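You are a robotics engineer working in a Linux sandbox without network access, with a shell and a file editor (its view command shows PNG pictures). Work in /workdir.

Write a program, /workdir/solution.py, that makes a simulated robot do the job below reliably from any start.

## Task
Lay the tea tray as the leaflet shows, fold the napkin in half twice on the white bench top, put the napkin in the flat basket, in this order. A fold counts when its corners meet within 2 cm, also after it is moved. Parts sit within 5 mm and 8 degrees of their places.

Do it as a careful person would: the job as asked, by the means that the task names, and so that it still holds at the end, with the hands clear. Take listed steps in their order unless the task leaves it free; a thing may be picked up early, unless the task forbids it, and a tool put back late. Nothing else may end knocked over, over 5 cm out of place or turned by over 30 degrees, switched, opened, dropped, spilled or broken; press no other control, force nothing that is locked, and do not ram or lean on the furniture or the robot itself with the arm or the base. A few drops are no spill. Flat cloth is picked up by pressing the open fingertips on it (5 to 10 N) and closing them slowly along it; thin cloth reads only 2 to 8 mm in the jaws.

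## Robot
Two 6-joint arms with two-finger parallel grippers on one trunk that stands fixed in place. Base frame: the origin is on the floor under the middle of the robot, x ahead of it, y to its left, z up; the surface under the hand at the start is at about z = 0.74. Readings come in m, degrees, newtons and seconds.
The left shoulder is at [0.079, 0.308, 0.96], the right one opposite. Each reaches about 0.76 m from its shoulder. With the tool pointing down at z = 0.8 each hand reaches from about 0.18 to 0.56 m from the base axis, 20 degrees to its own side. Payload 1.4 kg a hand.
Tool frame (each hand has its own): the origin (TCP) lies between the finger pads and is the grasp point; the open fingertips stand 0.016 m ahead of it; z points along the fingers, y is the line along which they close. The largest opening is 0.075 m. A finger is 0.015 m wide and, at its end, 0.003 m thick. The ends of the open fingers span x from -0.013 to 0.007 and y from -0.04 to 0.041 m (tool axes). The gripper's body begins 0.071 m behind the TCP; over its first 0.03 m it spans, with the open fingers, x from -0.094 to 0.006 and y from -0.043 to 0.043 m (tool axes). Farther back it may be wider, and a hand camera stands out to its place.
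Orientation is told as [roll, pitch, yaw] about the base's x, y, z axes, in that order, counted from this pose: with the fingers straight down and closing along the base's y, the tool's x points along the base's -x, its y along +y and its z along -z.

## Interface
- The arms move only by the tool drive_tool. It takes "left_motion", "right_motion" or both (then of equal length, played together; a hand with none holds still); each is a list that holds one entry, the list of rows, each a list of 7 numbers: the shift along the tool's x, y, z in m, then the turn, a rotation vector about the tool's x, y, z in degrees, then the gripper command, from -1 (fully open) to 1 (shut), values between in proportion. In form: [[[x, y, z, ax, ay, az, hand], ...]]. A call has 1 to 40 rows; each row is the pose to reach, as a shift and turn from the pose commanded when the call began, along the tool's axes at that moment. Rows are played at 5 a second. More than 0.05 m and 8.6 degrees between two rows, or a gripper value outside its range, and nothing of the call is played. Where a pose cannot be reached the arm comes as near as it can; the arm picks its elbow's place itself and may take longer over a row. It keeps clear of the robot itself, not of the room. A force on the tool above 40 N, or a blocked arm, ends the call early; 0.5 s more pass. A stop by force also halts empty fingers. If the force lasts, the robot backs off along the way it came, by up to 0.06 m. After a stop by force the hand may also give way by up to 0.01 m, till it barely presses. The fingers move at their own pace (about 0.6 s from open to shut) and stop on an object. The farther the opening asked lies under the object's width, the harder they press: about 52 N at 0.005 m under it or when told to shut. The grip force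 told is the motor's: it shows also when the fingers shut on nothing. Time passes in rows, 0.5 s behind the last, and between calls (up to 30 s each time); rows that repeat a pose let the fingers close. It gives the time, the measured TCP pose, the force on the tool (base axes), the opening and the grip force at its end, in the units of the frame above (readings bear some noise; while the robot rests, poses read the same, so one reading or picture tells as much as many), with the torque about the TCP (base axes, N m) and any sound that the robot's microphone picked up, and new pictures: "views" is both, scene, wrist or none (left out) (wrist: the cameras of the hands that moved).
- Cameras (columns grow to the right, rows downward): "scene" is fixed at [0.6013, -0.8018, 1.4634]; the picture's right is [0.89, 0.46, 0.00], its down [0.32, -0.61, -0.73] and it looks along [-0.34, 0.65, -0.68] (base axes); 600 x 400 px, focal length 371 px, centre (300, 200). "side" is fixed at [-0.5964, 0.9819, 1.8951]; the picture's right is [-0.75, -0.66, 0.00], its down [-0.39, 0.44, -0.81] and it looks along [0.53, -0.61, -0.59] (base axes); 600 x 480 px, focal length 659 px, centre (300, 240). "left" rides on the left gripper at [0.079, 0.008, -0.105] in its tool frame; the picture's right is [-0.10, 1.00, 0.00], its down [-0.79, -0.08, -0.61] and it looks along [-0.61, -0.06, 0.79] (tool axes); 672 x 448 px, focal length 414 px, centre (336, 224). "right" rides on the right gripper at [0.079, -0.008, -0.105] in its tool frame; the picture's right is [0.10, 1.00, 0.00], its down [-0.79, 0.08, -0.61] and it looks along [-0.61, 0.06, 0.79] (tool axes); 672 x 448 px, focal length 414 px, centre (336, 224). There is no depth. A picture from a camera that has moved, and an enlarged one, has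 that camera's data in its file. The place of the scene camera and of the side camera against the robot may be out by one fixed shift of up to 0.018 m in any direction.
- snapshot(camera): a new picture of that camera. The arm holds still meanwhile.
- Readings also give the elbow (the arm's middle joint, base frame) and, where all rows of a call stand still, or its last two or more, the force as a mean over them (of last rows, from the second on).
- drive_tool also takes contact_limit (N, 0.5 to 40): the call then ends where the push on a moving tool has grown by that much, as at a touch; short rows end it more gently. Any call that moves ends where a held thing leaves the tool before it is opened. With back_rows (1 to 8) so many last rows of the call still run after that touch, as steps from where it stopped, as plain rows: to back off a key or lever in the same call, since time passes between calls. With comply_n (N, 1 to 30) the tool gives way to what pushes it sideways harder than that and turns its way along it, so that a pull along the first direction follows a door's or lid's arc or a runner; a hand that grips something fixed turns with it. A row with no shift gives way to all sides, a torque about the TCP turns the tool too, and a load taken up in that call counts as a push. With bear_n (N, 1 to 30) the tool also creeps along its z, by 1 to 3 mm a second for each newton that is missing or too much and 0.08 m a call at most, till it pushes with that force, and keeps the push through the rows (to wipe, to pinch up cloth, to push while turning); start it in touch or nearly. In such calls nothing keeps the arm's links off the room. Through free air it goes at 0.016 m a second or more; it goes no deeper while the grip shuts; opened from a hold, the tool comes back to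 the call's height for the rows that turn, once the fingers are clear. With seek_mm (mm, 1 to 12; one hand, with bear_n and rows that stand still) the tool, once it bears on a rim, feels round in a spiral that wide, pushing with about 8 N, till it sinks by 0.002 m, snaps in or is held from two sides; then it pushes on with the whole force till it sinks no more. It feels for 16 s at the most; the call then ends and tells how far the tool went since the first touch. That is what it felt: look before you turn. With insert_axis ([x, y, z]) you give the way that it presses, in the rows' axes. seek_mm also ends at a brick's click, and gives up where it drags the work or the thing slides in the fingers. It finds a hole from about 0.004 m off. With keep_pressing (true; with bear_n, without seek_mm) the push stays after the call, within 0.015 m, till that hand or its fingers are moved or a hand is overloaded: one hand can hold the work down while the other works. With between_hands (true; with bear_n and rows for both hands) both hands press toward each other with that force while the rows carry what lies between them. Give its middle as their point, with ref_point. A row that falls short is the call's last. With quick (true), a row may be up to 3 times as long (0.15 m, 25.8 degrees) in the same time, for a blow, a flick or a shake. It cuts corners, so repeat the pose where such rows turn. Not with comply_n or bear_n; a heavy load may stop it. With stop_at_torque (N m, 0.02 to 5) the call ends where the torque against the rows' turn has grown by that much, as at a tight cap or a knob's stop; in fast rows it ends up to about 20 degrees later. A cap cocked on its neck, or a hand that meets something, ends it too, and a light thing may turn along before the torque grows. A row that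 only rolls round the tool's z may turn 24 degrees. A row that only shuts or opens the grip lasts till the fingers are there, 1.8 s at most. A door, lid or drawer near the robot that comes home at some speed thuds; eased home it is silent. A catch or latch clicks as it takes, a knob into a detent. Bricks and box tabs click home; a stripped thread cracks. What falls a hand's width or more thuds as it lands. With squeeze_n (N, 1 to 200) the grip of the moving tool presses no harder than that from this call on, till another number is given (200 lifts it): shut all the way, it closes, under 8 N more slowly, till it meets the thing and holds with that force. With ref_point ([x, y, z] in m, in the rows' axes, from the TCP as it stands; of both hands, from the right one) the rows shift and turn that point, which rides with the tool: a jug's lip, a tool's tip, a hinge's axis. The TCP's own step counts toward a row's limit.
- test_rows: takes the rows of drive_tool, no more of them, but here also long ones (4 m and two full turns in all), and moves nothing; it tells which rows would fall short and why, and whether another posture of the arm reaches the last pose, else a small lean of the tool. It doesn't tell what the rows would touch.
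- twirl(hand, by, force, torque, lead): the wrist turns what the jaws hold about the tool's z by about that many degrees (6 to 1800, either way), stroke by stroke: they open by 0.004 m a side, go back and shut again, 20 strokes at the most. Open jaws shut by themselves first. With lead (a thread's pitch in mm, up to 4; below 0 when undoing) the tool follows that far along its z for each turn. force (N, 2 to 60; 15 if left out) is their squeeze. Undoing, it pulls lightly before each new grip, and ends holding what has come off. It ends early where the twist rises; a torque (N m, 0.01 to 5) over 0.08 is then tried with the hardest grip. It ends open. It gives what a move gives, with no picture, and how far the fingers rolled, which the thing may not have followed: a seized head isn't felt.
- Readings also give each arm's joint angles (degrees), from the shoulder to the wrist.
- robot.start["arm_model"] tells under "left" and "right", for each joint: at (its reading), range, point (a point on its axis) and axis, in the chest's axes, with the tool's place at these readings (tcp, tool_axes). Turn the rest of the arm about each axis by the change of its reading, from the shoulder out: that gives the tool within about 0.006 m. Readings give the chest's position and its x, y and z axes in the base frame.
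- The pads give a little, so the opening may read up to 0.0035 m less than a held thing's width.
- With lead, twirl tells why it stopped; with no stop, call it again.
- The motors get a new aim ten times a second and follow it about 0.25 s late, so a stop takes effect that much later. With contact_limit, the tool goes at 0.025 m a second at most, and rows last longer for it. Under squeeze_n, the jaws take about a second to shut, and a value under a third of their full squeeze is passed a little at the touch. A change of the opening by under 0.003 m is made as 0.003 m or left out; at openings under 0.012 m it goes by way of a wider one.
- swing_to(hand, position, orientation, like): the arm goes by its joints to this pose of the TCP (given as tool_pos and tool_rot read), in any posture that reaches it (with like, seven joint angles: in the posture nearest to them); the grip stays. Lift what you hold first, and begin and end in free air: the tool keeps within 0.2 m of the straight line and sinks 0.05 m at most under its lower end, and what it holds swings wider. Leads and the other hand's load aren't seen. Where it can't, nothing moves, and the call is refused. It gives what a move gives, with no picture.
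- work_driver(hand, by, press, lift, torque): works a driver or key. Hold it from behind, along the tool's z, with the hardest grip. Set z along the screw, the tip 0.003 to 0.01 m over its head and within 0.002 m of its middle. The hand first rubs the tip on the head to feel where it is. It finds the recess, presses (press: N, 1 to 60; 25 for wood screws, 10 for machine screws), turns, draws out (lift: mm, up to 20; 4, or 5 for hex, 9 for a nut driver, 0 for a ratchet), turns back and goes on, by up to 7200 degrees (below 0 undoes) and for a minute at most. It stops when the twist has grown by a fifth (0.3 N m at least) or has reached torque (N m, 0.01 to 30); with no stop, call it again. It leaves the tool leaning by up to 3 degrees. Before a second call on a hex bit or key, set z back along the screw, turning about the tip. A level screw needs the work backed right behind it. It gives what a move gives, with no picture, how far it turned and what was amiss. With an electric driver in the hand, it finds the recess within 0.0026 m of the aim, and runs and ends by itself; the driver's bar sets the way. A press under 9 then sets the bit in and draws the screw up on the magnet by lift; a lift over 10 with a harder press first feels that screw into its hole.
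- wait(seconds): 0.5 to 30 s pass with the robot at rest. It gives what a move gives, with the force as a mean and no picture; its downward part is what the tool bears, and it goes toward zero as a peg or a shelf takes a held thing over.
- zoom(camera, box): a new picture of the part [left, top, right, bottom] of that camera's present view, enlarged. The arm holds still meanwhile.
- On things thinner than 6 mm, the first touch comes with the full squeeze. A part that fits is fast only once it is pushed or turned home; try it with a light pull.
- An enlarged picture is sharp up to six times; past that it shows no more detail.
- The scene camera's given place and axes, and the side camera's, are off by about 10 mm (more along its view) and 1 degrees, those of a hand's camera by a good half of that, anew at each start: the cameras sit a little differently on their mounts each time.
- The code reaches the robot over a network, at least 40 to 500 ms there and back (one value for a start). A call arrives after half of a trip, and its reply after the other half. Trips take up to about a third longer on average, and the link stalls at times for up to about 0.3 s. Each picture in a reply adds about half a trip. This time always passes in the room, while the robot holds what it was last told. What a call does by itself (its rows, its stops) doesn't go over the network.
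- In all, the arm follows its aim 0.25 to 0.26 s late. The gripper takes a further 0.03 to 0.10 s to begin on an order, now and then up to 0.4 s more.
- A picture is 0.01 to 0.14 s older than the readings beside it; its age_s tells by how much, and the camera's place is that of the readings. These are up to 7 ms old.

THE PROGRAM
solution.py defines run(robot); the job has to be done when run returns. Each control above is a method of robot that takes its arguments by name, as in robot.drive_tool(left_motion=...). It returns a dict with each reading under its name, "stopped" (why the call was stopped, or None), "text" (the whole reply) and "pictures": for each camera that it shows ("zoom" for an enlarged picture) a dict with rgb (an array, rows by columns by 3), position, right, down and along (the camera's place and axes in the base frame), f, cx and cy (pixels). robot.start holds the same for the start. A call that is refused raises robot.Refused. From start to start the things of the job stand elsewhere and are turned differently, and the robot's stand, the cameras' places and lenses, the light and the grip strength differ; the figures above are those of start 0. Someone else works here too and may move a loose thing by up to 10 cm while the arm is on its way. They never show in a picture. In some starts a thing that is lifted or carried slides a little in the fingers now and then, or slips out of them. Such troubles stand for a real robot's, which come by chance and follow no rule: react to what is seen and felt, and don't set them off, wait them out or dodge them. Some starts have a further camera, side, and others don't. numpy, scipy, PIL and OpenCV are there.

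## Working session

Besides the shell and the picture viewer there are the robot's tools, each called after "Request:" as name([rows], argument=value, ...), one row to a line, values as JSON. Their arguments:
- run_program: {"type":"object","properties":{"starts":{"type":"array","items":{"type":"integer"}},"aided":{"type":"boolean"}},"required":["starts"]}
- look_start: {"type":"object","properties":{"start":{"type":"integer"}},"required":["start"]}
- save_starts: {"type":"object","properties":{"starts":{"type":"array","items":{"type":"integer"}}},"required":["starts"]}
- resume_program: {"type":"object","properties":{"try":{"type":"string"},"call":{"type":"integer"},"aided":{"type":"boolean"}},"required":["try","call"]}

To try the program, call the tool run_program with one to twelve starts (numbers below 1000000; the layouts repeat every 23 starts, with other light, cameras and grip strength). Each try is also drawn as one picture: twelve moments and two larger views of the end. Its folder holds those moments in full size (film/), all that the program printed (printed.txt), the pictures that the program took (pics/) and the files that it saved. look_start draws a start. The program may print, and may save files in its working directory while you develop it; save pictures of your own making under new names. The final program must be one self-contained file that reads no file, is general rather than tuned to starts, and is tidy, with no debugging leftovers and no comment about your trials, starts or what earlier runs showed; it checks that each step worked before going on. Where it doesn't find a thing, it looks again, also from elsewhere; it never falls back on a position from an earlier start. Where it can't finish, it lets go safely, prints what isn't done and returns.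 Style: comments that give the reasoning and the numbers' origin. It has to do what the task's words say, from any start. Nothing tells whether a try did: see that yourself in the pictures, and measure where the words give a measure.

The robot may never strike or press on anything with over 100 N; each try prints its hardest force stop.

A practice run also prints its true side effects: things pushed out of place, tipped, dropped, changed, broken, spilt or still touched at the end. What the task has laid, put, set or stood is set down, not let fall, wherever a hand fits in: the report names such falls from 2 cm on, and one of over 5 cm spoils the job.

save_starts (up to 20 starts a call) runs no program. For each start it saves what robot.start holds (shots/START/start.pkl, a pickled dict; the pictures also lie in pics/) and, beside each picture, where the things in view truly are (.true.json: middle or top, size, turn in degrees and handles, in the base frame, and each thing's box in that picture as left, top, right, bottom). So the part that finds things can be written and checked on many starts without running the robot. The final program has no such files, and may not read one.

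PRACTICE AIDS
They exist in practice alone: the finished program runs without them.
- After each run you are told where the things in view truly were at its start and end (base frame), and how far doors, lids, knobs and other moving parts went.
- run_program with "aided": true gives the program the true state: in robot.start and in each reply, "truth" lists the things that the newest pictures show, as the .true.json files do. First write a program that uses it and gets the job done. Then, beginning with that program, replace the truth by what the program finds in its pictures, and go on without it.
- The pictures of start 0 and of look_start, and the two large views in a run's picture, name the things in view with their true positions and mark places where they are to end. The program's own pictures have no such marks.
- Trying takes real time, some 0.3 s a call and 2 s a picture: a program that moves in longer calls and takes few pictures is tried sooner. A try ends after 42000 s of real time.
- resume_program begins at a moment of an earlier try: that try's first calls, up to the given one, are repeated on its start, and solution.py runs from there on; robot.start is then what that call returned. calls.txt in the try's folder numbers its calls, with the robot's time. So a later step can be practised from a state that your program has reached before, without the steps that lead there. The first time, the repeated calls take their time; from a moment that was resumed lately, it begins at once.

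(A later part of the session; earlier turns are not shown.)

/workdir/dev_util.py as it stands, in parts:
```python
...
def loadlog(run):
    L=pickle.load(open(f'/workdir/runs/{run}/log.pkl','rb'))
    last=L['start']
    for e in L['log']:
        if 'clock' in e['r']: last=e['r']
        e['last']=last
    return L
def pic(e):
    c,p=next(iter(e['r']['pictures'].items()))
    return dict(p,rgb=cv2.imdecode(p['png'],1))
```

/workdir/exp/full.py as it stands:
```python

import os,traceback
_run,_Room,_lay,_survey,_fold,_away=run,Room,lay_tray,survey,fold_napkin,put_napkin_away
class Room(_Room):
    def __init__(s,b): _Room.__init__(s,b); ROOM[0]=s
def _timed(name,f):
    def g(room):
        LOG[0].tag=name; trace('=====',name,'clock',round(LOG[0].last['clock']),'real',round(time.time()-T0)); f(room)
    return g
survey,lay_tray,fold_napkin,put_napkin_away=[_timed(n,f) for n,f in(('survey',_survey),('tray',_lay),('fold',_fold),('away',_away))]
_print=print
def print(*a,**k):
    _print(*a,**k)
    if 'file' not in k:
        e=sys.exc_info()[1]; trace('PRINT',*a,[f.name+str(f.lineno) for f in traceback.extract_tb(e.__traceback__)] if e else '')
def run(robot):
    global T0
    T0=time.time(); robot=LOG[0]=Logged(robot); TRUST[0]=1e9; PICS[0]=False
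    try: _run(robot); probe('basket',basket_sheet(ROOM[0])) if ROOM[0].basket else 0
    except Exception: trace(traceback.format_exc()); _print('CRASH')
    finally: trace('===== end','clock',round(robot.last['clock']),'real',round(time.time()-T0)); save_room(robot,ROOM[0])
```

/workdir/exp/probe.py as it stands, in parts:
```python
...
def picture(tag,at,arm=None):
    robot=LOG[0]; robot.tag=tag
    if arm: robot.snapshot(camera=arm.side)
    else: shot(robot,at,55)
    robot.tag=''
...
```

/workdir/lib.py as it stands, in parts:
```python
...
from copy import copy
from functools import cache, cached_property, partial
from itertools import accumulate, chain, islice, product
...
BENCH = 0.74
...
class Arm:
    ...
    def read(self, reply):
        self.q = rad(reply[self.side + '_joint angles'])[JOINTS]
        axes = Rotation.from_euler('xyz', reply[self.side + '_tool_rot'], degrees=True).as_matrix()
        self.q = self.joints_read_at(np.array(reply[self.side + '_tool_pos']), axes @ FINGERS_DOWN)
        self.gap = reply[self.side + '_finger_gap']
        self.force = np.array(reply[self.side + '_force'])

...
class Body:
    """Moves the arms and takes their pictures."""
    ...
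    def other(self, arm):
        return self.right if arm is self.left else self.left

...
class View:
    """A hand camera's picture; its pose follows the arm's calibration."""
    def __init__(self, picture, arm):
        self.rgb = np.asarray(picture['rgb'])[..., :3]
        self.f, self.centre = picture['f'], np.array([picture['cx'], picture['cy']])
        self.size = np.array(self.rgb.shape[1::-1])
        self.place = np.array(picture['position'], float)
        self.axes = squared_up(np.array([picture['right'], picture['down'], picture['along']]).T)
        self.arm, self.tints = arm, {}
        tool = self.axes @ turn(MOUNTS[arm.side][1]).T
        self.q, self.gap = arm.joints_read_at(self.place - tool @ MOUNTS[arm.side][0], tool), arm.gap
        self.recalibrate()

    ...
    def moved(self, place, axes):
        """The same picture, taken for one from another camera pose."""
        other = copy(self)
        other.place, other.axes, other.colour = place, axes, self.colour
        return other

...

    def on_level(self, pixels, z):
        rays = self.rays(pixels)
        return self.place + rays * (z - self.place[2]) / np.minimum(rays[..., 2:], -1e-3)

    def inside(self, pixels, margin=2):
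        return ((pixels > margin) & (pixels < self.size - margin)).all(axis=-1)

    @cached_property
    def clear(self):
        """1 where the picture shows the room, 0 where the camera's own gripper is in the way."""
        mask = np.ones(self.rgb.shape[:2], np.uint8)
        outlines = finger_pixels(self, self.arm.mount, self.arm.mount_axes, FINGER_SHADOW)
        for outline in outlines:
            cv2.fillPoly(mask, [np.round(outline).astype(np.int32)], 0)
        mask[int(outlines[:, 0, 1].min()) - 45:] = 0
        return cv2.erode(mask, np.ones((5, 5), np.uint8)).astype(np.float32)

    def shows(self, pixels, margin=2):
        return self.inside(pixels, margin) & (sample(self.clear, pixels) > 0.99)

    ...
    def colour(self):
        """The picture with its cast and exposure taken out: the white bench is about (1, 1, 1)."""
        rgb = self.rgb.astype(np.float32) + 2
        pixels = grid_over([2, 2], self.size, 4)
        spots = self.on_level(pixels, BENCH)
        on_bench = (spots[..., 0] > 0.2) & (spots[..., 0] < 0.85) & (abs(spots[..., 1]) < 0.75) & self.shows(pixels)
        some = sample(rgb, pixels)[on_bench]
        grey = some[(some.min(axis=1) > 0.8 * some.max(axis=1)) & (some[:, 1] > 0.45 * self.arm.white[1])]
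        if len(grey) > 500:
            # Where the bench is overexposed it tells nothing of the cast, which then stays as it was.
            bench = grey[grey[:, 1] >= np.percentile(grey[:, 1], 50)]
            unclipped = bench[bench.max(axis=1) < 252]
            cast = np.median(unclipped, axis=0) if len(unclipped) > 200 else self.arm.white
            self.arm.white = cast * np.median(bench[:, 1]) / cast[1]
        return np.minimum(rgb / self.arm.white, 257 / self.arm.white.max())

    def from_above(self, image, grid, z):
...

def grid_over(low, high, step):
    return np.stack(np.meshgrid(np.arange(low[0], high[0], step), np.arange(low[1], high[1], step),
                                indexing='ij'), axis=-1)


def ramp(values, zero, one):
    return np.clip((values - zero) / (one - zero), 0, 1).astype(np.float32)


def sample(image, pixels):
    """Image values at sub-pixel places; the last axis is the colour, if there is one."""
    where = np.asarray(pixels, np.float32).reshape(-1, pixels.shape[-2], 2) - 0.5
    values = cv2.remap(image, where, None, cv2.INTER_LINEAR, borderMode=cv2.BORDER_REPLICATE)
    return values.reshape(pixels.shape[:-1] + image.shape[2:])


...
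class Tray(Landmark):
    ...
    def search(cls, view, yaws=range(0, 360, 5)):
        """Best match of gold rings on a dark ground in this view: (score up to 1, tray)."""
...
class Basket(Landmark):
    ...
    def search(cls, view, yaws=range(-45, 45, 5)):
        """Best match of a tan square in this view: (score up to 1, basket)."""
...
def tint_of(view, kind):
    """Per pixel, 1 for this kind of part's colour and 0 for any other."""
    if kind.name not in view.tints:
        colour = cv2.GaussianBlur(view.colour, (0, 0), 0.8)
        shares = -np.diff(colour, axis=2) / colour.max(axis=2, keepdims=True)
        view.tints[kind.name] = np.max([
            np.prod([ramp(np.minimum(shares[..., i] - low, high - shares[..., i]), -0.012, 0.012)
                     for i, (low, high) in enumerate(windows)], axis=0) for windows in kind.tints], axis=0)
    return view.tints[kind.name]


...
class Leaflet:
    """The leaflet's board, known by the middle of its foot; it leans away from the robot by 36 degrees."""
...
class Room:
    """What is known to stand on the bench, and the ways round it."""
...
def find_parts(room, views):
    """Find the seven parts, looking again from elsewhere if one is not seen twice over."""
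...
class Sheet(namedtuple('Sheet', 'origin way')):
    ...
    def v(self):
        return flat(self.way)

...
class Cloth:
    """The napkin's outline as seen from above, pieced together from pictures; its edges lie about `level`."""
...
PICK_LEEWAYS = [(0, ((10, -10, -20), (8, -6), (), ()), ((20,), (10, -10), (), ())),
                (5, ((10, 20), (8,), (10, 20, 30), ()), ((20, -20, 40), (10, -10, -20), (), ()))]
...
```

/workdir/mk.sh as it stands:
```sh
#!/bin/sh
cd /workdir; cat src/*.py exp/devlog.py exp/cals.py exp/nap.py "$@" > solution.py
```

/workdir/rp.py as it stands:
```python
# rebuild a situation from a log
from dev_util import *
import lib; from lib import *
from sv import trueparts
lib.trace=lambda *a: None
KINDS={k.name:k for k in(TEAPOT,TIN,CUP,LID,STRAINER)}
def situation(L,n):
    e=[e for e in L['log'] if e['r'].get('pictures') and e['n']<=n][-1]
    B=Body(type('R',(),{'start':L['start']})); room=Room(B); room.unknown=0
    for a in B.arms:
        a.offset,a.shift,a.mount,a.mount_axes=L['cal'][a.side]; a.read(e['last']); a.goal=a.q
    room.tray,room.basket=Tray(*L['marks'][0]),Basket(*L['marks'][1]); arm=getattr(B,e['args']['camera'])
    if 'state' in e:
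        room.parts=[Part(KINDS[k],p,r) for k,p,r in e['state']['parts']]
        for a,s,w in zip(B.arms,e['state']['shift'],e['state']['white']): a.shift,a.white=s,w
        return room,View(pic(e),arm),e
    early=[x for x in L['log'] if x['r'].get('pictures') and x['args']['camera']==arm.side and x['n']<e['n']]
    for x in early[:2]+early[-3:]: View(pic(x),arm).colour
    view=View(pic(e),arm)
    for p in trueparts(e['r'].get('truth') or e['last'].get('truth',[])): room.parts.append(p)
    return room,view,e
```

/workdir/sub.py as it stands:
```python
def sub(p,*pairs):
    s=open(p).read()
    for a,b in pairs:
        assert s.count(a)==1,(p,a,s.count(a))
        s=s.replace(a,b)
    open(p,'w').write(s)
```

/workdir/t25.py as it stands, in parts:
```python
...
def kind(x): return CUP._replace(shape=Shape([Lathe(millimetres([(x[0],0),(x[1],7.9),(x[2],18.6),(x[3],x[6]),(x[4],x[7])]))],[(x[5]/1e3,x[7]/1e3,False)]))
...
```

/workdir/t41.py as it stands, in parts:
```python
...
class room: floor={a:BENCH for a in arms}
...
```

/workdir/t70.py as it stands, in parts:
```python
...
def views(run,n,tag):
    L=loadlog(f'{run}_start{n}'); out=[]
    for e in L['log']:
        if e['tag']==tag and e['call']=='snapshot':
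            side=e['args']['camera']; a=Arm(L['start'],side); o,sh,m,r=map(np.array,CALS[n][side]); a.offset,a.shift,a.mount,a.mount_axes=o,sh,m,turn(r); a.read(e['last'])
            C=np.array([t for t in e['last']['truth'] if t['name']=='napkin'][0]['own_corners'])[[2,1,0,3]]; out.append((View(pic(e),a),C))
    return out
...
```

```bash
cd /workdir && for n in 214 218 229; do ls -la runs/042_start$n | head -12; tail -3 runs/042_start$n/printed.txt 2>/dev/null; tail -2 runs/042_start$n/calls.txt | cut -c1-200; done; ls -la --time-style=full-iso runs/042_start2*/trace.txt; free -m; cat /sys/fs/cgroup/memory.events /sys/fs/cgroup/memory.peak /sys/fs/cgroup/memory.max 2>/dev/null; dmesg 2>/dev/null | tail -5; df -h /workdir | tail -1; du -sh runs; cat src/47_leaflet.py
```

```text
total 176
drwxr-xr-x   4 agent agent   4096 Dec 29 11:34 .
drwxr-xr-x 286 agent agent  12288 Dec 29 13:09 ..
drwxr-xr-x   2 agent agent   4096 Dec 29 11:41 .link
drwxr-xr-x   2 agent agent   4096 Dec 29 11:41 pics
-rw-r--r--   1 agent agent      0 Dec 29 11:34 printed.txt
-rw-r--r--   1 agent agent 148623 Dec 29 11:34 solution.py
-rw-r--r--   1 agent agent    324 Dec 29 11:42 trace.txt
total 176
drwxr-xr-x   4 agent agent   4096 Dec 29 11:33 .
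drwxr-xr-x 286 agent agent  12288 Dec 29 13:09 ..
drwxr-xr-x   2 agent agent   4096 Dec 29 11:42 .link
drwxr-xr-x   2 agent agent   4096 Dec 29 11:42 pics
-rw-r--r--   1 agent agent      0 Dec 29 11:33 printed.txt
-rw-r--r--   1 agent agent 148623 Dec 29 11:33 solution.py
-rw-r--r--   1 agent agent    214 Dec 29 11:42 trace.txt
total 176
drwxr-xr-x   4 agent agent   4096 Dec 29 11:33 .
drwxr-xr-x 286 agent agent  12288 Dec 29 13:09 ..
drwxr-xr-x   2 agent agent   4096 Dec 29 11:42 .link
drwxr-xr-x   2 agent agent   4096 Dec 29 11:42 pics
-rw-r--r--   1 agent agent      0 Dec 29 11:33 printed.txt
-rw-r--r--   1 agent agent 148623 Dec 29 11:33 solution.py
-rw-r--r--   1 agent agent    283 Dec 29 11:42 trace.txt
-rw-r--r-- 1 agent agent 6359 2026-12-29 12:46:53.493799745 +0000 runs/042_start207/trace.txt
-rw-r--r-- 1 agent agent 9176 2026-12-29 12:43:47.117808115 +0000 runs/042_start208/trace.txt
-rw-r--r-- 1 agent agent 7576 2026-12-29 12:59:10.921766628 +0000 runs/042_start209/trace.txt
-rw-r--r-- 1 agent agent 6936 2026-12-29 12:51:53.429786275 +0000 runs/042_start210/trace.txt
-rw-r--r-- 1 agent agent 6664 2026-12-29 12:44:33.937806012 +0000 runs/042_start211/trace.txt
-rw-r--r-- 1 agent agent 7002 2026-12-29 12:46:38.077800437 +0000 runs/042_start212/trace.txt
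-rw-r--r-- 1 agent agent 2811 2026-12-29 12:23:00.209864112 +0000 runs/042_start213/trace.txt
-rw-r--r-- 1 agent agent  324 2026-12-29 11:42:16.497973856 +0000 runs/042_start214/trace.txt
-rw-r--r-- 1 agent agent  214 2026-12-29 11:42:19.237973733 +0000 runs/042_start218/trace.txt
-rw-r--r-- 1 agent agent 7934 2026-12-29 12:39:30.953819619 +0000 runs/042_start225/trace.txt
-rw-r--r-- 1 agent agent 6142 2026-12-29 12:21:52.249867164 +0000 runs/042_start228/trace.txt
-rw-r--r-- 1 agent agent  283 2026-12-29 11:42:26.205973420 +0000 runs/042_start229/trace.txt
               total        used        free      shared  buff/cache   available
Mem:            3984         328        3224          13         661        3655
Swap:              0           0           0
/dev/vda        252G  6.1G   76G   8% /
4.4G	runs
class Leaflet:
    """The leaflet's board, known by the middle of its foot; it leans away from the robot by 36 degrees."""
    HALF, HEIGHT = 0.21, 0.265
    SLOPE, FACE = np.array([0.583, 0.0, 0.812]), np.array([-0.812, 0.0, 0.583])
    # The dark pictures of its lower row: middle (up the board, to the left) and half size.
    PICTURES = [(0.057, 0.147, 0.018, 0.032), (0.057, 0.05, 0.018, 0.035), (0.069, -0.054, 0.02, 0.035),
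                (0.062, -0.155, 0.037, 0.045)]

    def __init__(self, place, yaw, half=HALF):
        self.place, self.axes, self.half = np.array(place), about_z(yaw), half

    @classmethod
    def search(cls, views):
        """The board on which the views together show those pictures best; failing that, a wall where it may stand."""
        board, strip = (grid_over([0.01, -half], [0.115, half], 0.005) for half in (cls.HALF, 0.6))
        pattern = np.any([(abs(board - box[:2]) < box[2:]).all(axis=-1) for box in cls.PICTURES], axis=0)
        pattern = (pattern / pattern.sum() - ~pattern / (~pattern).sum()).astype(np.float32)
        darks = [np.dstack([ramp(view.colour.min(axis=2), 0.8, 0.4) - 0.4, view.clear]) for view in views]
        best = (0.3, cls([0.63, 0.0, BENCH], 0.0, 1.0))
        for x, yaw in product(np.arange(0.6, 0.76, 0.008), rad(np.arange(-9, 10, 3))):
            points = [x, 0, BENCH] + strip @ np.array([cls.SLOPE, [0, 1, 0]]) @ about_z(yaw).T
            total, count = 0, 0.2
            for view, dark in zip(views, darks):
                pixels = view.pixels(points)
                value, seen = np.moveaxis(sample(dark, pixels) * view.inside(pixels)[..., None], -1, 0)
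                total, count = total + value * seen, count + seen
            scores = cv2.matchTemplate(total / count, pattern, cv2.TM_CCORR)[0]
            if scores.max() > best[0]:
                left = strip[0, scores.argmax(), 1] + cls.HALF
                best = (scores.max(), cls([x, 0, BENCH] + left * about_z(yaw)[:, 1], yaw))
        trace('leaflet', best[0], best[1].place)
        return best[1]

    def distance(self, points):
        """Roughly how far points are from the board and the space behind it, less 5 mm for doubt."""
        local = (points - self.place) @ self.axes
        beyond = np.c_[local @ self.FACE, abs(local[:, 1]) - self.half, local[:, 2] - self.HEIGHT]
        return np.linalg.norm(np.maximum(beyond, 0), axis=1) + np.minimum(beyond.max(axis=1), 0) - 0.005

tail: cannot open 'runs/042_start214/calls.txt' for reading: No such file or directory
tail: cannot open 'runs/042_start218/calls.txt' for reading: No such file or directory
tail: cannot open 'runs/042_start229/calls.txt' for reading: No such file or directory
```

```bash
cd /workdir && cat > t100.py <<'E'
from rp import *
import resource,time,sys
L=loadlog(sys.argv[1]); B=Body(type('R',(),{'start':L['start']})); room=Room(B)
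for a in B.arms: a.offset,a.shift,a.mount,a.mount_axes=L['cal'][a.side]
room.tray,room.basket=Tray(*L['marks'][0]),Basket(*L['marks'][1])
es=[e for e in L['log'][:56] if e['r'].get('pictures')]; del L
mem=lambda:resource.getrusage(0).ru_maxrss//1024
print('base',mem()); views=[]; t0=time.time()
for e in es:
    arm=getattr(B,e['args']['camera']); arm.read(e['last']); views.append(View(pic(e),arm)); views[-1].colour
room.leaflet=Leaflet.search(views); print('leaflet',mem(),room.leaflet.place.round(3),round(time.time()-t0))
find_parts(room,views); print('parts',mem(),[round(p.score,2) for p in room.parts],round(time.time()-t0))
Cloth(room,views[:4]+[v for v in views if v.arm is B.right][:4],BENCH); print('cloth',mem())
E
python3 t100.py 042_start228; head -20 src/10_geometry.py; grep -n "\.tints\|\.colour" src/*.py | wc -l
python3 - <<'E'
from sub import sub
sub('src/30_view.py',
("        self.arm, self.tints = arm, {}\n","        self.arm, self.source = arm, self\n"),
("        other.place, other.axes, other.colour = place, axes, self.colour\n","        other.place, other.axes = place, axes\n"),
('''    @cached_property
    def colour(self):
        """The picture with its cast and exposure taken out: the white bench is about (1, 1, 1)."""
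        rgb = self.rgb.astype(np.float32) + 2
''','''    @cached_property
    def white(self):
        """The colour of the white bench in this picture."""
'''),
("some = sample(rgb, pixels)[on_bench]","some = sample(self.rgb, pixels)[on_bench].astype(np.float32) + 2"),
('''        return np.minimum(rgb / self.arm.white, 257 / self.arm.white.max())
''','''        return self.arm.white

    @property
    def colour(self):
        return balanced(self.source)
'''),
('''def grid_over(low''','''@lru_cache(maxsize=3)
def balanced(view):
    """A picture with its cast and exposure taken out: the white bench is about (1, 1, 1)."""
    return np.minimum((view.rgb.astype(np.float32) + 2) / view.white, 257 / view.white.max())


def grid_over(low'''))
sub('src/45_parts.py',
('''    if kind.name not in view.tints:
        colour = cv2.GaussianBlur(view.colour, (0, 0), 0.8)
        shares = -np.diff(colour, axis=2) / colour.max(axis=2, keepdims=True)
        view.tints[kind.name] = np.max([
            np.prod([ramp(np.minimum(shares[..., i] - low, high - shares[..., i]), -0.012, 0.012)
                     for i, (low, high) in enumerate(windows)], axis=0) for windows in kind.tints], axis=0)
    return view.tints[kind.name]
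''','''    return within_tints(view.source, *kind.tints)


@lru_cache(maxsize=4)
def within_tints(view, *tints):
    colour = cv2.GaussianBlur(view.colour, (0, 0), 0.8)
    shares = -np.diff(colour, axis=2) / colour.max(axis=2, keepdims=True)
    return np.max([np.prod([ramp(np.minimum(shares[..., i] - low, high - shares[..., i]), -0.012, 0.012)
                            for i, (low, high) in enumerate(windows)], axis=0) for windows in tints], axis=0)
'''))
sub('src/47_leaflet.py',
("darks = [np.dstack([ramp(view.colour.min(axis=2), 0.8, 0.4) - 0.4, view.clear]) for view in views]",
 "darks = [np.uint8(255 * np.dstack([ramp(view.colour.min(axis=2), 0.8, 0.4), view.clear])) for view in views]"),
('''np.moveaxis(sample(dark, pixels) * view.inside(pixels)[..., None], -1, 0)
                total, count = total + value * seen, count + seen''','''np.moveaxis(sample(dark, pixels) / np.float32(255) * view.inside(pixels)[..., None], -1, 0)
                total, count = total + (value - 0.4) * seen, count + seen'''))
E
sed -i 's/from functools import cache, cached_property, partial/from functools import cache, cached_property, lru_cache, partial/' src/10_geometry.py; grep -n functools src/*.py; cat src/*.py > lib.py; python3 t100.py 042_start228
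```

```text
base 152
leaflet 339 [0.66 0.07 0.74] 4
parts 437 [0.89, 0.97, 0.92, 0.9, 0.85, 0.93, 0.95] 27
cloth 516
import re
from collections import namedtuple
from contextlib import suppress
from copy import copy
from functools import cache, cached_property, partial
from itertools import accumulate, chain, islice, product

import cv2
import numpy as np
from scipy.optimize import least_squares
from scipy.spatial import cKDTree
from scipy.spatial.distance import cdist
from scipy.spatial.transform import Rotation

BENCH = 0.74
UP = np.array([0.0, 0.0, 1.0])
FINGERS_DOWN = np.diag([-1.0, 1.0, -1.0])
rad = np.radians


14
src/10_geometry.py:5:from functools import cache, cached_property, lru_cache, partial
base 152
leaflet 223 [0.66 0.07 0.74] 3
parts 225 [0.89, 0.97, 0.94, 0.88, 0.85, 0.93, 0.96] 27
cloth 288
```

```bash
cd /workdir
./mk.sh exp/probe.py exp/full.py && python3 -c "
import ast;ast.parse(open('solution.py').read())" && cat > chk.py <<'E'
# undefined / unused names in a file
import ast,sys,builtins,symtable
src=open(sys.argv[1]).read(); top=symtable.symtable(src,'x','exec'); defined={s.get_name() for s in top.get_symbols() if s.is_assigned() or s.is_imported() or s.is_namespace()}
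used=set()
def walk(t):
    for s in t.get_symbols():
        if s.is_referenced() and (s.is_global() or t is top): used.add(s.get_name())
        if t.get_type()=='function' and s.is_local() and not s.is_referenced() and not s.is_parameter() and s.get_name()!='_' and not any(s.get_name() in [x.get_name() for x in c.get_symbols()] for c in t.get_children()): print('unused local',t.get_name(),s.get_name())
        if t.get_type()=='function' and s.is_parameter() and not s.is_referenced() and s.get_name() not in('self','cls','.0') and not any(s.get_name() in [x.get_name() for x in c.get_symbols()] for c in t.get_children()): print('unused param',t.get_name(),s.get_name())
    for c in t.get_children(): walk(c)
walk(top)
print('undefined',sorted(used-defined-set(dir(builtins)))); print('unused',sorted(defined-used))
attrs={n.attr for n in ast.walk(ast.parse(src)) if isinstance(n,ast.Attribute) and isinstance(n.ctx,ast.Load)}
print('unused methods',[f.name for c in ast.walk(ast.parse(src)) if isinstance(c,ast.ClassDef) for f in c.body if isinstance(f,ast.FunctionDef) and f.name not in attrs and f.name[0]!='_'])
E
python3 chk.py lib.py
```

```text
unused param play gaps
unused param play pushes
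unused param settle within
unused param filled step
unused param paced arm
unused param paced step
unused param paced sweep
unused local paced marks
unused param finger_pixels shape
unused param rough_change seen
unused param rough_change leeway
unused local within_tints shares
unused param agreed_parts low
unused param agreed_parts high
unused param agreed_parts others
unused local search board
unused local rim_points t
unused param others part
unused param best_hop turned
unused local best_hop puts
unused param free_spots arm
unused local free_spots spot
unused local plan_hop tilts
unused local plan_hop goal
unused param hosts seat
unused param lambda pinch
unused local choose before
unused param raised by
unused local pinch_up off
unused local lay_spot planner
unused local second_fold expected
unused local plan_stow way_in
undefined ['probe', 'trace']
unused ['BASKET_FLOOR', 'run']
unused methods []
```

Request:
run_program(starts=[230,232,235,236,239,242,244,245,247,248,250,251], aided=true)

```text
start 230: the program ran to its end; ended at 772 s after 411 calls; force stops 0; side effects: none; picture: runs/044_start230/film.png
truly, at the start (base frame, m): tea tray middle [0.309, 0.223, 0.748], turned -93.0 degrees; clay teapot middle [0.52, 0.067, 0.773], turned 4.0 degrees; tea tin middle [0.429, 0.404, 0.774], turned 87.0 degrees; small cup middle [0.576, 0.263, 0.768], turned -158.0 degrees; small cup middle [0.442, -0.382, 0.768], turned 43.0 degrees; small cup middle [0.611, -0.466, 0.768], turned 127.0 degrees; tea strainer middle [0.559, -0.351, 0.758], turned 93.0 degrees; teapot lid middle [0.441, -0.494, 0.753], turned -67.0 degrees; napkin middle [0.384, -0.151, 0.74], its own corners [[0.229, 0.008, 0.742], [0.226, -0.295, 0.741], [0.53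, -0.303, 0.741], [0.532, -0.001, 0.741]], 100% lying open; white bench top top [0.528, -0.15, 0.74], turned -90.0 degrees; napkin basket top [0.283, -0.45, 0.744], turned -91.0 degrees; flat basket middle [0.283, -0.45, 0.754], turned -91.0 degrees
truly, at the end (base frame, m): tea tray middle [0.309, 0.223, 0.748], turned -93.0 degrees; clay teapot middle [0.358, 0.242, 0.781], turned -92.0 degrees; tea tin middle [0.355, 0.145, 0.782], turned -97.0 degrees; small cup middle [0.254, 0.302, 0.776], turned 157.0 degrees; small cup middle [0.251, 0.228, 0.776], turned 118.0 degrees; small cup middle [0.246, 0.15, 0.776], turned -152.0 degrees; tea strainer middle [0.342, 0.266, 0.798], turned 168.0 degrees; teapot lid middle [0.341, 0.266, 0.823], turned 38.0 degrees; napkin middle [0.27, -0.453, 0.751], its own corners [[0.346, -0.394, 0.746], [0.343, -0.406, 0.746], [0.364, -0.397, 0.745], [0.361, -0.422, 0.745]], 28% lying open; white bench top top [0.528, -0.15, 0.74], turned -90.0 degrees; napkin basket top [0.283, -0.45, 0.744], turned -91.0 degrees; flat basket middle [0.283, -0.45, 0.754], turned -91.0 degrees
All done.

start 232: the program ran to its end; ended at 925 s after 547 calls; force stops 0; side effects: none; picture: runs/044_start232/film.png
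truly, at the start (base frame, m): tea tray middle [0.367, 0.387, 0.748], turned -87.0 degrees; clay teapot middle [0.578, 0.322, 0.773], turned 0.0 degrees; tea tin middle [0.76, 0.353, 0.774], turned -31.0 degrees; small cup middle [0.649, 0.528, 0.768], turned -75.0 degrees; small cup middle [0.676, -0.341, 0.768], turned -127.0 degrees; small cup middle [0.637, -0.237, 0.768], turned 156.0 degrees; tea strainer middle [0.546, -0.172, 0.758], turned -99.0 degrees; teapot lid middle [0.554, -0.351, 0.753], turned -85.0 degrees; napkin middle [0.452, 0.05, 0.74], its own corners [[0.287, 0.199, 0.742], [0.303, -0.103, 0.741], [0.607, -0.093, 0.741], [0.591, 0.209, 0.741]], 100% lying open; white bench top top [0.578, 0.05, 0.74], turned -90.0 degrees; napkin basket top [0.354, -0.275, 0.744], turned -99.0 degrees; flat basket middle [0.354, -0.275, 0.754], turned -99.0 degrees
truly, at the end (base frame, m): tea tray middle [0.367, 0.387, 0.748], turned -87.0 degrees; clay teapot middle [0.413, 0.411, 0.781], turned -86.0 degrees; tea tin middle [0.42, 0.316, 0.782], turned -85.0 degrees; small cup middle [0.305, 0.46, 0.776], turned -111.0 degrees; small cup middle [0.312, 0.31, 0.776], turned -65.0 degrees; small cup middle [0.309, 0.385, 0.776], turned -175.0 degrees; tea strainer middle [0.396, 0.431, 0.798], turned -93.0 degrees; teapot lid middle [0.397, 0.43, 0.823], turned -84.0 degrees; napkin middle [0.35, -0.276, 0.75], its own corners [[0.448, -0.23, 0.745], [0.428, -0.22, 0.746], [0.438, -0.223, 0.745], [0.437, -0.248, 0.747]], 28% lying open; white bench top top [0.578, 0.05, 0.74], turned -90.0 degrees; napkin basket top [0.354, -0.275, 0.744], turned -99.0 degrees; flat basket middle [0.354, -0.275, 0.754], turned -99.0 degrees
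All done.

start 235: the program ran to its end; ended at 1116 s after 646 calls; force stops 0; side effects: none; picture: runs/044_start235/film.png
truly, at the start (base frame, m): tea tray middle [0.364, 0.256, 0.748], turned -90.0 degrees; clay teapot middle [0.583, 0.172, 0.773], turned -7.0 degrees; tea tin middle [0.538, 0.395, 0.774], turned 117.0 degrees; small cup middle [0.668, 0.318, 0.768], turned 26.0 degrees; small cup middle [0.634, -0.22, 0.768], turned -149.0 degrees; small cup middle [0.557, -0.437, 0.768], turned -141.0 degrees; tea strainer middle [0.518, -0.24, 0.758], turned -92.0 degrees; teapot lid middle [0.67, -0.517, 0.753], turned 146.0 degrees; napkin middle [0.426, -0.054, 0.74], its own corners [[0.26, 0.093, 0.742], [0.279, -0.208, 0.741], [0.582, -0.196, 0.741], [0.564, 0.106, 0.741]], 100% lying open; white bench top top [0.578, -0.05, 0.74], turned -90.0 degrees; napkin basket top [0.352, -0.35, 0.744], turned -102.0 degrees; flat basket middle [0.352, -0.35, 0.754], turned -102.0 degrees
truly, at the end (base frame, m): tea tray middle [0.365, 0.255, 0.748], turned -90.0 degrees; clay teapot middle [0.415, 0.277, 0.781], turned -89.0 degrees; tea tin middle [0.416, 0.179, 0.782], turned -93.0 degrees; small cup middle [0.305, 0.33, 0.776], turned 41.0 degrees; small cup middle [0.305, 0.255, 0.776], turned -118.0 degrees; small cup middle [0.307, 0.182, 0.776], turned -69.0 degrees; tea strainer middle [0.4, 0.297, 0.798], turned -62.0 degrees; teapot lid middle [0.4, 0.296, 0.823], turned -95.0 degrees; napkin middle [0.383, -0.048, 0.743], its own corners [[0.435, 0.05, 0.741], [0.437, 0.039, 0.741], [0.44, 0.029, 0.741], [0.431, 0.035, 0.744]], 29% lying open; white bench top top [0.578, -0.05, 0.74], turned -90.0 degrees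; napkin basket top [0.352, -0.35, 0.744], turned -102.0 degrees; flat basket middle [0.352, -0.35, 0.754], turned -102.0 degrees
Trying again: the right arm does not reach that far.
Trying again: the right arm does not reach that far.
Trying again: the right hand has not got hold of the napkin.
Trying again: the right hand has not got hold of the napkin.
Trying again: the right hand has not got hold of the napkin.
Giving up: four attempts did not do it.
Not done: putting the napkin in the basket.

start 236: the program ran to its end; ended at 1093 s after 635 calls; force stops 0; side effects: none; picture: runs/044_start236/film.png
truly, at the start (base frame, m): tea tray middle [0.322, 0.469, 0.748], turned 88.0 degrees; clay teapot middle [0.544, 0.408, 0.773], turned -46.0 degrees; tea tin middle [0.484, 0.541, 0.774], turned 74.0 degrees; small cup middle [0.596, 0.263, 0.768], turned 142.0 degrees; small cup middle [0.618, -0.144, 0.768], turned 171.0 degrees; small cup middle [0.461, -0.381, 0.768], turned -163.0 degrees; tea strainer middle [0.554, -0.413, 0.758], turned 175.0 degrees; teapot lid middle [0.592, 0.013, 0.753], turned 14.0 degrees; napkin middle [0.362, 0.1, 0.74], its own corners [[0.218, 0.269, 0.742], [0.195, -0.032, 0.741], [0.497, -0.062, 0.741], [0.52, 0.239, 0.741]], 100% lying open; white bench top top [0.528, 0.1, 0.74], turned -90.0 degrees; napkin basket top [0.355, -0.203, 0.744], turned -102.0 degrees; flat basket middle [0.355, -0.203, 0.754], turned -102.0 degrees
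truly, at the end (base frame, m): tea tray middle [0.322, 0.469, 0.748], turned 88.0 degrees; clay teapot middle [0.272, 0.447, 0.781], turned 88.0 degrees; tea tin middle [0.274, 0.548, 0.782], turned 88.0 degrees; small cup middle [0.382, 0.542, 0.776], turned 173.0 degrees; small cup middle [0.381, 0.467, 0.776], turned 171.0 degrees; small cup middle [0.376, 0.392, 0.776], turned -117.0 degrees; tea strainer middle [0.286, 0.423, 0.798], turned -103.0 degrees; teapot lid middle [0.287, 0.422, 0.823], turned 58.0 degrees; napkin middle [0.427, 0.072, 0.742], its own corners [[0.473, 0.172, 0.742], [0.466, 0.166, 0.741], [0.469, 0.158, 0.741], [0.468, 0.159, 0.743]], 29% lying open; white bench top top [0.528, 0.1, 0.74], turned -90.0 degrees; napkin basket top [0.355, -0.203, 0.744], turned -102.0 degrees
Trying again: the left arm was stopped on its way.
Trying again: the tin is not where it was.
Trying again: the right hand has not got hold of the napkin.
Trying again: the right hand has not got hold of the napkin.
Trying again: the right hand has not got hold of the napkin.
Trying again: the right hand has not got hold of the napkin.
Giving up: four attempts did not do it.
Not done: putting the napkin in the basket.

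start 239: the program ran to its end; ended at 834 s after 422 calls; force stops 0; side effects: none; picture: runs/044_start239/film.png
truly, at the start (base frame, m): tea tray middle [0.347, 0.134, 0.748], turned -180.0 degrees; clay teapot middle [0.567, 0.177, 0.773], turned 82.0 degrees; tea tin middle [0.476, 0.33, 0.774], turned -168.0 degrees; small cup middle [0.585, 0.003, 0.768], turned -136.0 degrees; small cup middle [0.543, -0.553, 0.768], turned 179.0 degrees; small cup middle [0.573, -0.633, 0.768], turned -79.0 degrees; tea strainer middle [0.587, -0.145, 0.758], turned 49.0 degrees; teapot lid middle [0.605, -0.311, 0.753], turned -73.0 degrees; napkin middle [0.384, -0.151, 0.74], its own corners [[0.229, 0.008, 0.742], [0.226, -0.295, 0.741], [0.53, -0.303, 0.741], [0.532, -0.001, 0.741]], 100% lying open; white bench top top [0.528, -0.15, 0.74], turned -90.0 degrees; napkin basket top [0.306, -0.435, 0.744], turned -92.0 degrees; flat basket middle [0.306, -0.435, 0.754], turned -92.0 degrees
truly, at the end (base frame, m): tea tray middle [0.347, 0.134, 0.748], turned -180.0 degrees; clay teapot middle [0.369, 0.084, 0.781], turned 175.0 degrees; tea tin middle [0.273, 0.084, 0.782], turned -179.0 degrees; small cup middle [0.423, 0.193, 0.776], turned -70.0 degrees; small cup middle [0.345, 0.192, 0.776], turned -106.0 degrees; small cup middle [0.272, 0.191, 0.776], turned 41.0 degrees; tea strainer middle [0.391, 0.098, 0.798], turned 74.0 degrees; teapot lid middle [0.39, 0.099, 0.823], turned -31.0 degrees; napkin middle [0.303, -0.425, 0.748], its own corners [[0.381, -0.352, 0.746], [0.38, -0.352, 0.745], [0.381, -0.353, 0.745], [0.375, -0.38, 0.748]], 28% lying open; white bench top top [0.528, -0.15, 0.74], turned -90.0 degrees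; napkin basket top [0.306, -0.435, 0.744], turned -92.0 degrees; flat basket middle [0.306, -0.435, 0.754], turned -92.0 degrees
All done.

start 242: the program ran to its end; ended at 1047 s after 484 calls; force stops 0; side effects: none; picture: runs/044_start242/film.png
truly, at the start (base frame, m): tea tray middle [0.365, 0.238, 0.748], turned -81.0 degrees; clay teapot middle [0.57, 0.172, 0.773], turned 180.0 degrees; tea tin middle [0.597, 0.432, 0.774], turned -125.0 degrees; small cup middle [0.55, 0.331, 0.768], turned -114.0 degrees; small cup middle [0.576, -0.349, 0.768], turned -113.0 degrees; small cup middle [0.656, -0.444, 0.768], turned 93.0 degrees; tea strainer middle [0.517, -0.475, 0.758], turned -150.0 degrees; teapot lid middle [0.565, -0.259, 0.753], turned 2.0 degrees; napkin middle [0.369, -0.112, 0.74], its own corners [[0.206, 0.038, 0.742], [0.219, -0.264, 0.741], [0.523, -0.256, 0.741], [0.509, 0.046, 0.741]], 100% lying open; white bench top top [0.528, -0.1, 0.74], turned -90.0 degrees; napkin basket top [0.294, -0.393, 0.744], turned -85.0 degrees; flat basket middle [0.294, -0.393, 0.754], turned -85.0 degrees
truly, at the end (base frame, m): tea tray middle [0.365, 0.238, 0.748], turned -81.0 degrees; clay teapot middle [0.408, 0.269, 0.781], turned -83.0 degrees; tea tin middle [0.425, 0.172, 0.782], turned -80.0 degrees; small cup middle [0.296, 0.303, 0.776], turned -114.0 degrees; small cup middle [0.308, 0.229, 0.776], turned -82.0 degrees; small cup middle [0.317, 0.157, 0.776], turned 157.0 degrees; tea strainer middle [0.393, 0.29, 0.798], turned -109.0 degrees; teapot lid middle [0.394, 0.29, 0.823], turned 17.0 degrees; napkin middle [0.391, -0.101, 0.743], its own corners [[0.329, 0.065, 0.741], [0.521, -0.169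, 0.741], [0.541, -0.193, 0.741], [0.373, 0.055, 0.741]], 58% lying open; white bench top top [0.528, -0.1, 0.74], turned -90.0 degrees; napkin basket top [0.294, -0.393, 0.744], turned -85.0 degrees; flat basket middle [0.294, -0.393, 0.754], turned -85.0 degrees
Trying again: the left arm was stopped on its way.
Trying again: the hands do not reach the end of the strip.
Trying again: the hands do not reach the end of the strip.
Trying again: the hands do not reach the end of the strip.
Trying again: the hands do not reach the end of the strip.
Giving up: four attempts did not do it.
Not done: folding the napkin twice, putting the napkin in the basket.

start 244: the program ran to its end; ended at 568 s after 285 calls; force stops 0; side effects: none; picture: runs/044_start244/film.png
truly, at the start (base frame, m): tea tray middle [0.327, 0.254, 0.748], turned -98.0 degrees; clay teapot middle [0.534, 0.193, 0.773], turned -96.0 degrees; tea tin middle [0.606, 0.333, 0.774], turned -168.0 degrees; small cup middle [0.394, 0.486, 0.768], turned 21.0 degrees; small cup middle [0.506, -0.361, 0.768], turned -55.0 degrees; small cup middle [0.464, -0.528, 0.768], turned -45.0 degrees; tea strainer middle [0.67, -0.364, 0.758], turned -23.0 degrees; teapot lid middle [0.582, -0.125, 0.753], turned 14.0 degrees; napkin middle [0.363, -0.049, 0.74], its own corners [[0.215, 0.117, 0.742], [0.198, -0.185, 0.741], [0.501, -0.208, 0.741], [0.518, 0.094, 0.741]], 100% lying open; white bench top top [0.528, -0.05, 0.74], turned -90.0 degrees; napkin basket top [0.325, -0.329, 0.744], turned -83.0 degrees; flat basket middle [0.325, -0.329, 0.754], turned -83.0 degrees
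truly, at the end (base frame, m): tea tray middle [0.327, 0.254, 0.748], turned -98.0 degrees; clay teapot middle [0.38, 0.268, 0.781], turned -97.0 degrees; tea tin middle [0.606, 0.333, 0.774], turned -168.0 degrees; small cup middle [0.394, 0.486, 0.768], turned 21.0 degrees; small cup middle [0.506, -0.361, 0.768], turned -55.0 degrees; small cup middle [0.464, -0.528, 0.768], turned -45.0 degrees; tea strainer middle [0.368, 0.289, 0.798], turned 38.0 degrees; teapot lid middle [0.627, -0.199, 0.753], turned 19.0 degrees; napkin middle [0.363, -0.049, 0.74], its own corners [[0.215, 0.117, 0.742], [0.198, -0.185, 0.741], [0.501, -0.208, 0.741], [0.518, 0.094, 0.741]], 100% lying open; white bench top top [0.528, -0.05, 0.74], turned -90.0 degrees; napkin basket top [0.325, -0.329, 0.744], turned -83.0 degrees; flat basket middle [0.325, -0.329, 0.754], turned -83.0 degrees
Trying again: the strainer is not where it was.
Trying again: the lid is not where it was.
Trying again: the lid is not in the fingers.
Trying again: the lid is not where it was.
Trying again: the lid is not where it was.
Trying again: the lid is not where it was.
Trying again: the lid is not where it was.
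Giving up: the lid could not be put in its place.
Not done: laying the tea tray, folding the napkin twice, putting the napkin in the basket.

start 245: the program ran to its end; ended at 707 s after 356 calls; force stops 0; side effects: none; picture: runs/044_start245/film.png
truly, at the start (base frame, m): tea tray middle [0.349, 0.373, 0.748], turned -93.0 degrees; clay teapot middle [0.548, 0.276, 0.773], turned -7.0 degrees; tea tin middle [0.653, 0.472, 0.774], turned 126.0 degrees; small cup middle [0.346, 0.564, 0.768], turned 90.0 degrees; small cup middle [0.549, -0.23, 0.768], turned -78.0 degrees; small cup middle [0.615, -0.383, 0.768], turned 76.0 degrees; tea strainer middle [0.5, -0.408, 0.758], turned 124.0 degrees; teapot lid middle [0.671, -0.177, 0.753], turned -76.0 degrees; napkin middle [0.48, 0.044, 0.74], its own corners [[0.323, 0.2, 0.742], [0.324, -0.102, 0.741], [0.628, -0.106, 0.741], [0.627, 0.195, 0.741]], 100% lying open; white bench top top [0.578, 0.05, 0.74], turned -90.0 degrees; napkin basket top [0.351, -0.223, 0.744], turned -84.0 degrees; flat basket middle [0.351, -0.223, 0.754], turned -84.0 degrees
truly, at the end (base frame, m): tea tray middle [0.348, 0.373, 0.748], turned -93.0 degrees; clay teapot middle [0.522, 0.353, 0.763], turned -59.0 degrees; tea tin middle [0.653, 0.472, 0.774], turned 126.0 degrees; small cup middle [0.346, 0.564, 0.768], turned 90.0 degrees; small cup middle [0.549, -0.23, 0.768], turned -78.0 degrees; small cup middle [0.615, -0.383, 0.768], turned 76.0 degrees; tea strainer middle [0.5, -0.408, 0.758], turned 124.0 degrees; teapot lid middle [0.671, -0.177, 0.753], turned -76.0 degrees; napkin middle [0.48, 0.044, 0.74], its own corners [[0.323, 0.2, 0.742], [0.324, -0.102, 0.741],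 [0.628, -0.106, 0.741], [0.627, 0.195, 0.741]], 100% lying open; white bench top top [0.578, 0.05, 0.74], turned -90.0 degrees; napkin basket top [0.351, -0.223, 0.744], turned -84.0 degrees
Trying again: the left arm was stopped on its way.
Trying again: the teapot is not to be seen.
Trying again: the teapot is not to be seen.
Trying again: the teapot is not to be seen.
Trying again: the teapot is not to be seen.
Trying again: the teapot is not to be seen.
Giving up: the teapot could not be put in its place.
Not done: laying the tea tray, folding the napkin twice, putting the napkin in the basket.

start 247: the program ran to its end; ended at 1189 s after 665 calls; force stops 0; side effects: none; picture: runs/044_start247/film.png
truly, at the start (base frame, m): tea tray middle [0.338, 0.159, 0.748], turned -89.0 degrees; clay teapot middle [0.54, 0.09, 0.773], turned -6.0 degrees; tea tin middle [0.569, 0.233, 0.774], turned 167.0 degrees; small cup middle [0.62, 0.362, 0.768], turned -169.0 degrees; small cup middle [0.561, -0.378, 0.768], turned 162.0 degrees; small cup middle [0.576, -0.536, 0.768], turned -111.0 degrees; tea strainer middle [0.627, -0.142, 0.758], turned 85.0 degrees; teapot lid middle [0.714, -0.371, 0.753], turned 5.0 degrees; napkin middle [0.385, -0.148, 0.74], its own corners [[0.231, 0.011, 0.742], [0.226, -0.291, 0.741], [0.53, -0.301, 0.741], [0.534, 0.001, 0.741]], 100% lying open; white bench top top [0.578, -0.15, 0.74], turned -90.0 degrees; napkin basket top [0.359, -0.46, 0.744], turned -91.0 degrees; flat basket middle [0.359, -0.46, 0.754], turned -91.0 degrees
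truly, at the end (base frame, m): tea tray middle [0.337, 0.16, 0.748], turned -90.0 degrees; clay teapot middle [0.385, 0.186, 0.781], turned -90.0 degrees; tea tin middle [0.386, 0.086, 0.782], turned -89.0 degrees; small cup middle [0.278, 0.236, 0.776], turned 145.0 degrees; small cup middle [0.278, 0.161, 0.776], turned -138.0 degrees; small cup middle [0.57, -0.536, 0.766], turned -107.0 degrees; tea strainer middle [0.369, 0.21, 0.798], turned 174.0 degrees; teapot lid middle [0.37, 0.21, 0.823], turned 139.0 degrees; napkin middle [0.385, -0.148, 0.74], its own corners [[0.231, 0.011, 0.742], [0.226, -0.291, 0.741], [0.53, -0.301, 0.741], [0.534, 0.001, 0.741]], 100% lying open; white bench top top [0.578, -0.15, 0.74], turned -90.0 degrees; napkin basket top [0.357, -0.495, 0.744], turned -103.0 degrees; flat basket middle [0.357, -0.495, 0.754], turned -103.0 degrees
Trying again: the strainer is not where it was.
Trying again: the place of the cup is not where it was.
Trying again: the cup is not to be seen.
Trying again: the cup is not to be seen.
Trying again: the cup is not to be seen.
Trying again: the cup is not where it was.
Trying again: the cup is not to be seen.
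Giving up: the cup could not be put in its place.
Not done: laying the tea tray, folding the napkin twice, putting the napkin in the basket.

start 248: the program ran to its end; ended at 970 s after 524 calls; force stops 1, the hardest at 40 N; side effects: none; picture: runs/044_start248/film.png
truly, at the start (base frame, m): tea tray middle [0.351, 0.151, 0.748], turned -85.0 degrees; clay teapot middle [0.588, 0.19, 0.773], turned -22.0 degrees; tea tin middle [0.364, 0.338, 0.774], turned 1.0 degrees; small cup middle [0.659, 0.342, 0.768], turned -49.0 degrees; small cup middle [0.577, -0.377, 0.768], turned -33.0 degrees; small cup middle [0.677, -0.415, 0.768], turned 177.0 degrees; tea strainer middle [0.572, -0.48, 0.758], turned 71.0 degrees; teapot lid middle [0.723, -0.571, 0.753], turned -3.0 degrees; napkin middle [0.416, -0.159, 0.74], its own corners [[0.255, -0.007, 0.742], [0.264, -0.309, 0.741], [0.568, -0.305, 0.741], [0.558, -0.003, 0.741]], 100% lying open; white bench top top [0.578, -0.15, 0.74], turned -90.0 degrees; napkin basket top [0.38, -0.426, 0.744], turned -98.0 degrees; flat basket middle [0.38, -0.426, 0.754], turned -98.0 degrees
truly, at the end (base frame, m): tea tray middle [0.362, 0.162, 0.748], turned -81.0 degrees; clay teapot middle [0.405, 0.191, 0.781], turned -82.0 degrees; tea tin middle [0.424, 0.095, 0.782], turned -92.0 degrees; small cup middle [0.293, 0.227, 0.776], turned -76.0 degrees; small cup middle [0.304, 0.155, 0.776], turned 47.0 degrees; small cup middle [0.319, 0.08, 0.776], turned -107.0 degrees; tea strainer middle [0.389, 0.211, 0.798], turned 149.0 degrees; teapot lid middle [0.389, 0.211, 0.823], turned 135.0 degrees; napkin middle [0.378, -0.116, 0.753], its own corners [[0.436, -0.021,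 0.748], [0.433, -0.006, 0.741], [0.34, -0.091, 0.741], [0.466, -0.179, 0.748]], 31% lying open; white bench top top [0.578, -0.15, 0.74], turned -90.0 degrees; napkin basket top [0.38, -0.426, 0.744], turned -98.0 degrees; flat basket middle [0.38, -0.426, 0.754], turned -98.0 degrees
Trying again: the cup is not where it was.
Trying again: the cup is not where it was.
Giving up: the napkin does not lie in the shape that this step needs.
Not done: folding the napkin twice, putting the napkin in the basket.

start 250: the program ran to its end; ended at 814 s after 412 calls; force stops 0; side effects: none; picture: runs/044_start250/film.png
truly, at the start (base frame, m): tea tray middle [0.319, 0.146, 0.748], turned -95.0 degrees; clay teapot middle [0.534, 0.163, 0.773], turned 176.0 degrees; tea tin middle [0.436, 0.324, 0.774], turned -13.0 degrees; small cup middle [0.615, 0.332, 0.768], turned -129.0 degrees; small cup middle [0.578, -0.316, 0.768], turned 22.0 degrees; small cup middle [0.478, -0.533, 0.768], turned 161.0 degrees; tea strainer middle [0.479, -0.415, 0.758], turned -75.0 degrees; teapot lid middle [0.579, -0.586, 0.753], turned -72.0 degrees; napkin middle [0.457, -0.143, 0.74], its own corners [[0.295, 0.008, 0.742], [0.306, -0.293, 0.741], [0.608, -0.289, 0.741], [0.599, 0.012, 0.741]], 100% lying open; white bench top top [0.528, -0.15, 0.74], turned -90.0 degrees; napkin basket top [0.32, -0.442, 0.744], turned -91.0 degrees; flat basket middle [0.32, -0.442, 0.754], turned -91.0 degrees
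truly, at the end (base frame, m): tea tray middle [0.319, 0.147, 0.748], turned -95.0 degrees; clay teapot middle [0.372, 0.166, 0.781], turned -94.0 degrees; tea tin middle [0.364, 0.067, 0.782], turned -94.0 degrees; small cup middle [0.267, 0.227, 0.776], turned -173.0 degrees; small cup middle [0.26, 0.153, 0.776], turned 83.0 degrees; small cup middle [0.254, 0.075, 0.776], turned 177.0 degrees; tea strainer middle [0.359, 0.189, 0.798], turned 1.0 degrees; teapot lid middle [0.36, 0.19, 0.823], turned 2.0 degrees; napkin middle [0.327, -0.433, 0.747], its own corners [[0.408, -0.354, 0.746], [0.4, -0.356, 0.745], [0.4, -0.362, 0.745], [0.408, -0.398, 0.747]], 28% lying open; white bench top top [0.528, -0.15, 0.74], turned -90.0 degrees; napkin basket top [0.32, -0.442, 0.744], turned -91.0 degrees; flat basket middle [0.32, -0.442, 0.754], turned -91.0 degrees
Trying again: the right arm was stopped on its way.
Trying again: the tin is not where it was.
All done.

start 251: the program ran to its end; ended at 1034 s after 573 calls; force stops 0; side effects: none; picture: runs/044_start251/film.png
truly, at the start (base frame, m): tea tray middle [0.368, 0.238, 0.748], turned -90.0 degrees; clay teapot middle [0.573, 0.18, 0.773], turned 1.0 degrees; tea tin middle [0.377, 0.45, 0.774], turned -75.0 degrees; small cup middle [0.547, 0.374, 0.768], turned 33.0 degrees; small cup middle [0.628, -0.204, 0.768], turned -59.0 degrees; small cup middle [0.593, -0.466, 0.768], turned -101.0 degrees; tea strainer middle [0.585, -0.317, 0.758], turned -25.0 degrees; teapot lid middle [0.368, -0.515, 0.753], turned -49.0 degrees; napkin middle [0.415, -0.046, 0.74], its own corners [[0.26, 0.112, 0.742], [0.257, -0.19, 0.741], [0.561, -0.198, 0.741], [0.563, 0.104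, 0.741]], 100% lying open; white bench top top [0.578, -0.05, 0.74], turned -90.0 degrees; napkin basket top [0.366, -0.32, 0.744], turned -92.0 degrees; flat basket middle [0.366, -0.32, 0.754], turned -92.0 degrees
truly, at the end (base frame, m): tea tray middle [0.34, 0.284, 0.748], turned -92.0 degrees; clay teapot middle [0.391, 0.304, 0.781], turned -92.0 degrees; tea tin middle [0.373, 0.195, 0.774], turned -151.0 degrees; small cup middle [0.286, 0.36, 0.776], turned 31.0 degrees; small cup middle [0.284, 0.284, 0.776], turned -31.0 degrees; small cup middle [0.278, 0.209, 0.776], turned -28.0 degrees; tea strainer middle [0.377, 0.329, 0.798], turned 47.0 degrees; teapot lid middle [0.377, 0.33, 0.823], turned 58.0 degrees; napkin middle [0.374, -0.042, 0.751], its own corners [[0.452, 0.1, 0.741], [0.346, 0.052, 0.741], [0.328, 0.011, 0.741], [0.446, -0.085, 0.746]], 37% lying open; white bench top top [0.578, -0.05, 0.74], turned -90.0 degrees; napkin basket top [0.366, -0.32, 0.744], turned -92.0 degrees; flat basket middle [0.366, -0.32, 0.754], turned -92.0 degrees
Trying again: the lid is not where it was.
Trying again: the end of the strip has not come up.
Trying again: the raised corner of the napkin is not to be seen.
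Giving up: the napkin does not lie in the shape that this step needs.
Not done: folding the napkin twice, putting the napkin in the basket.
```

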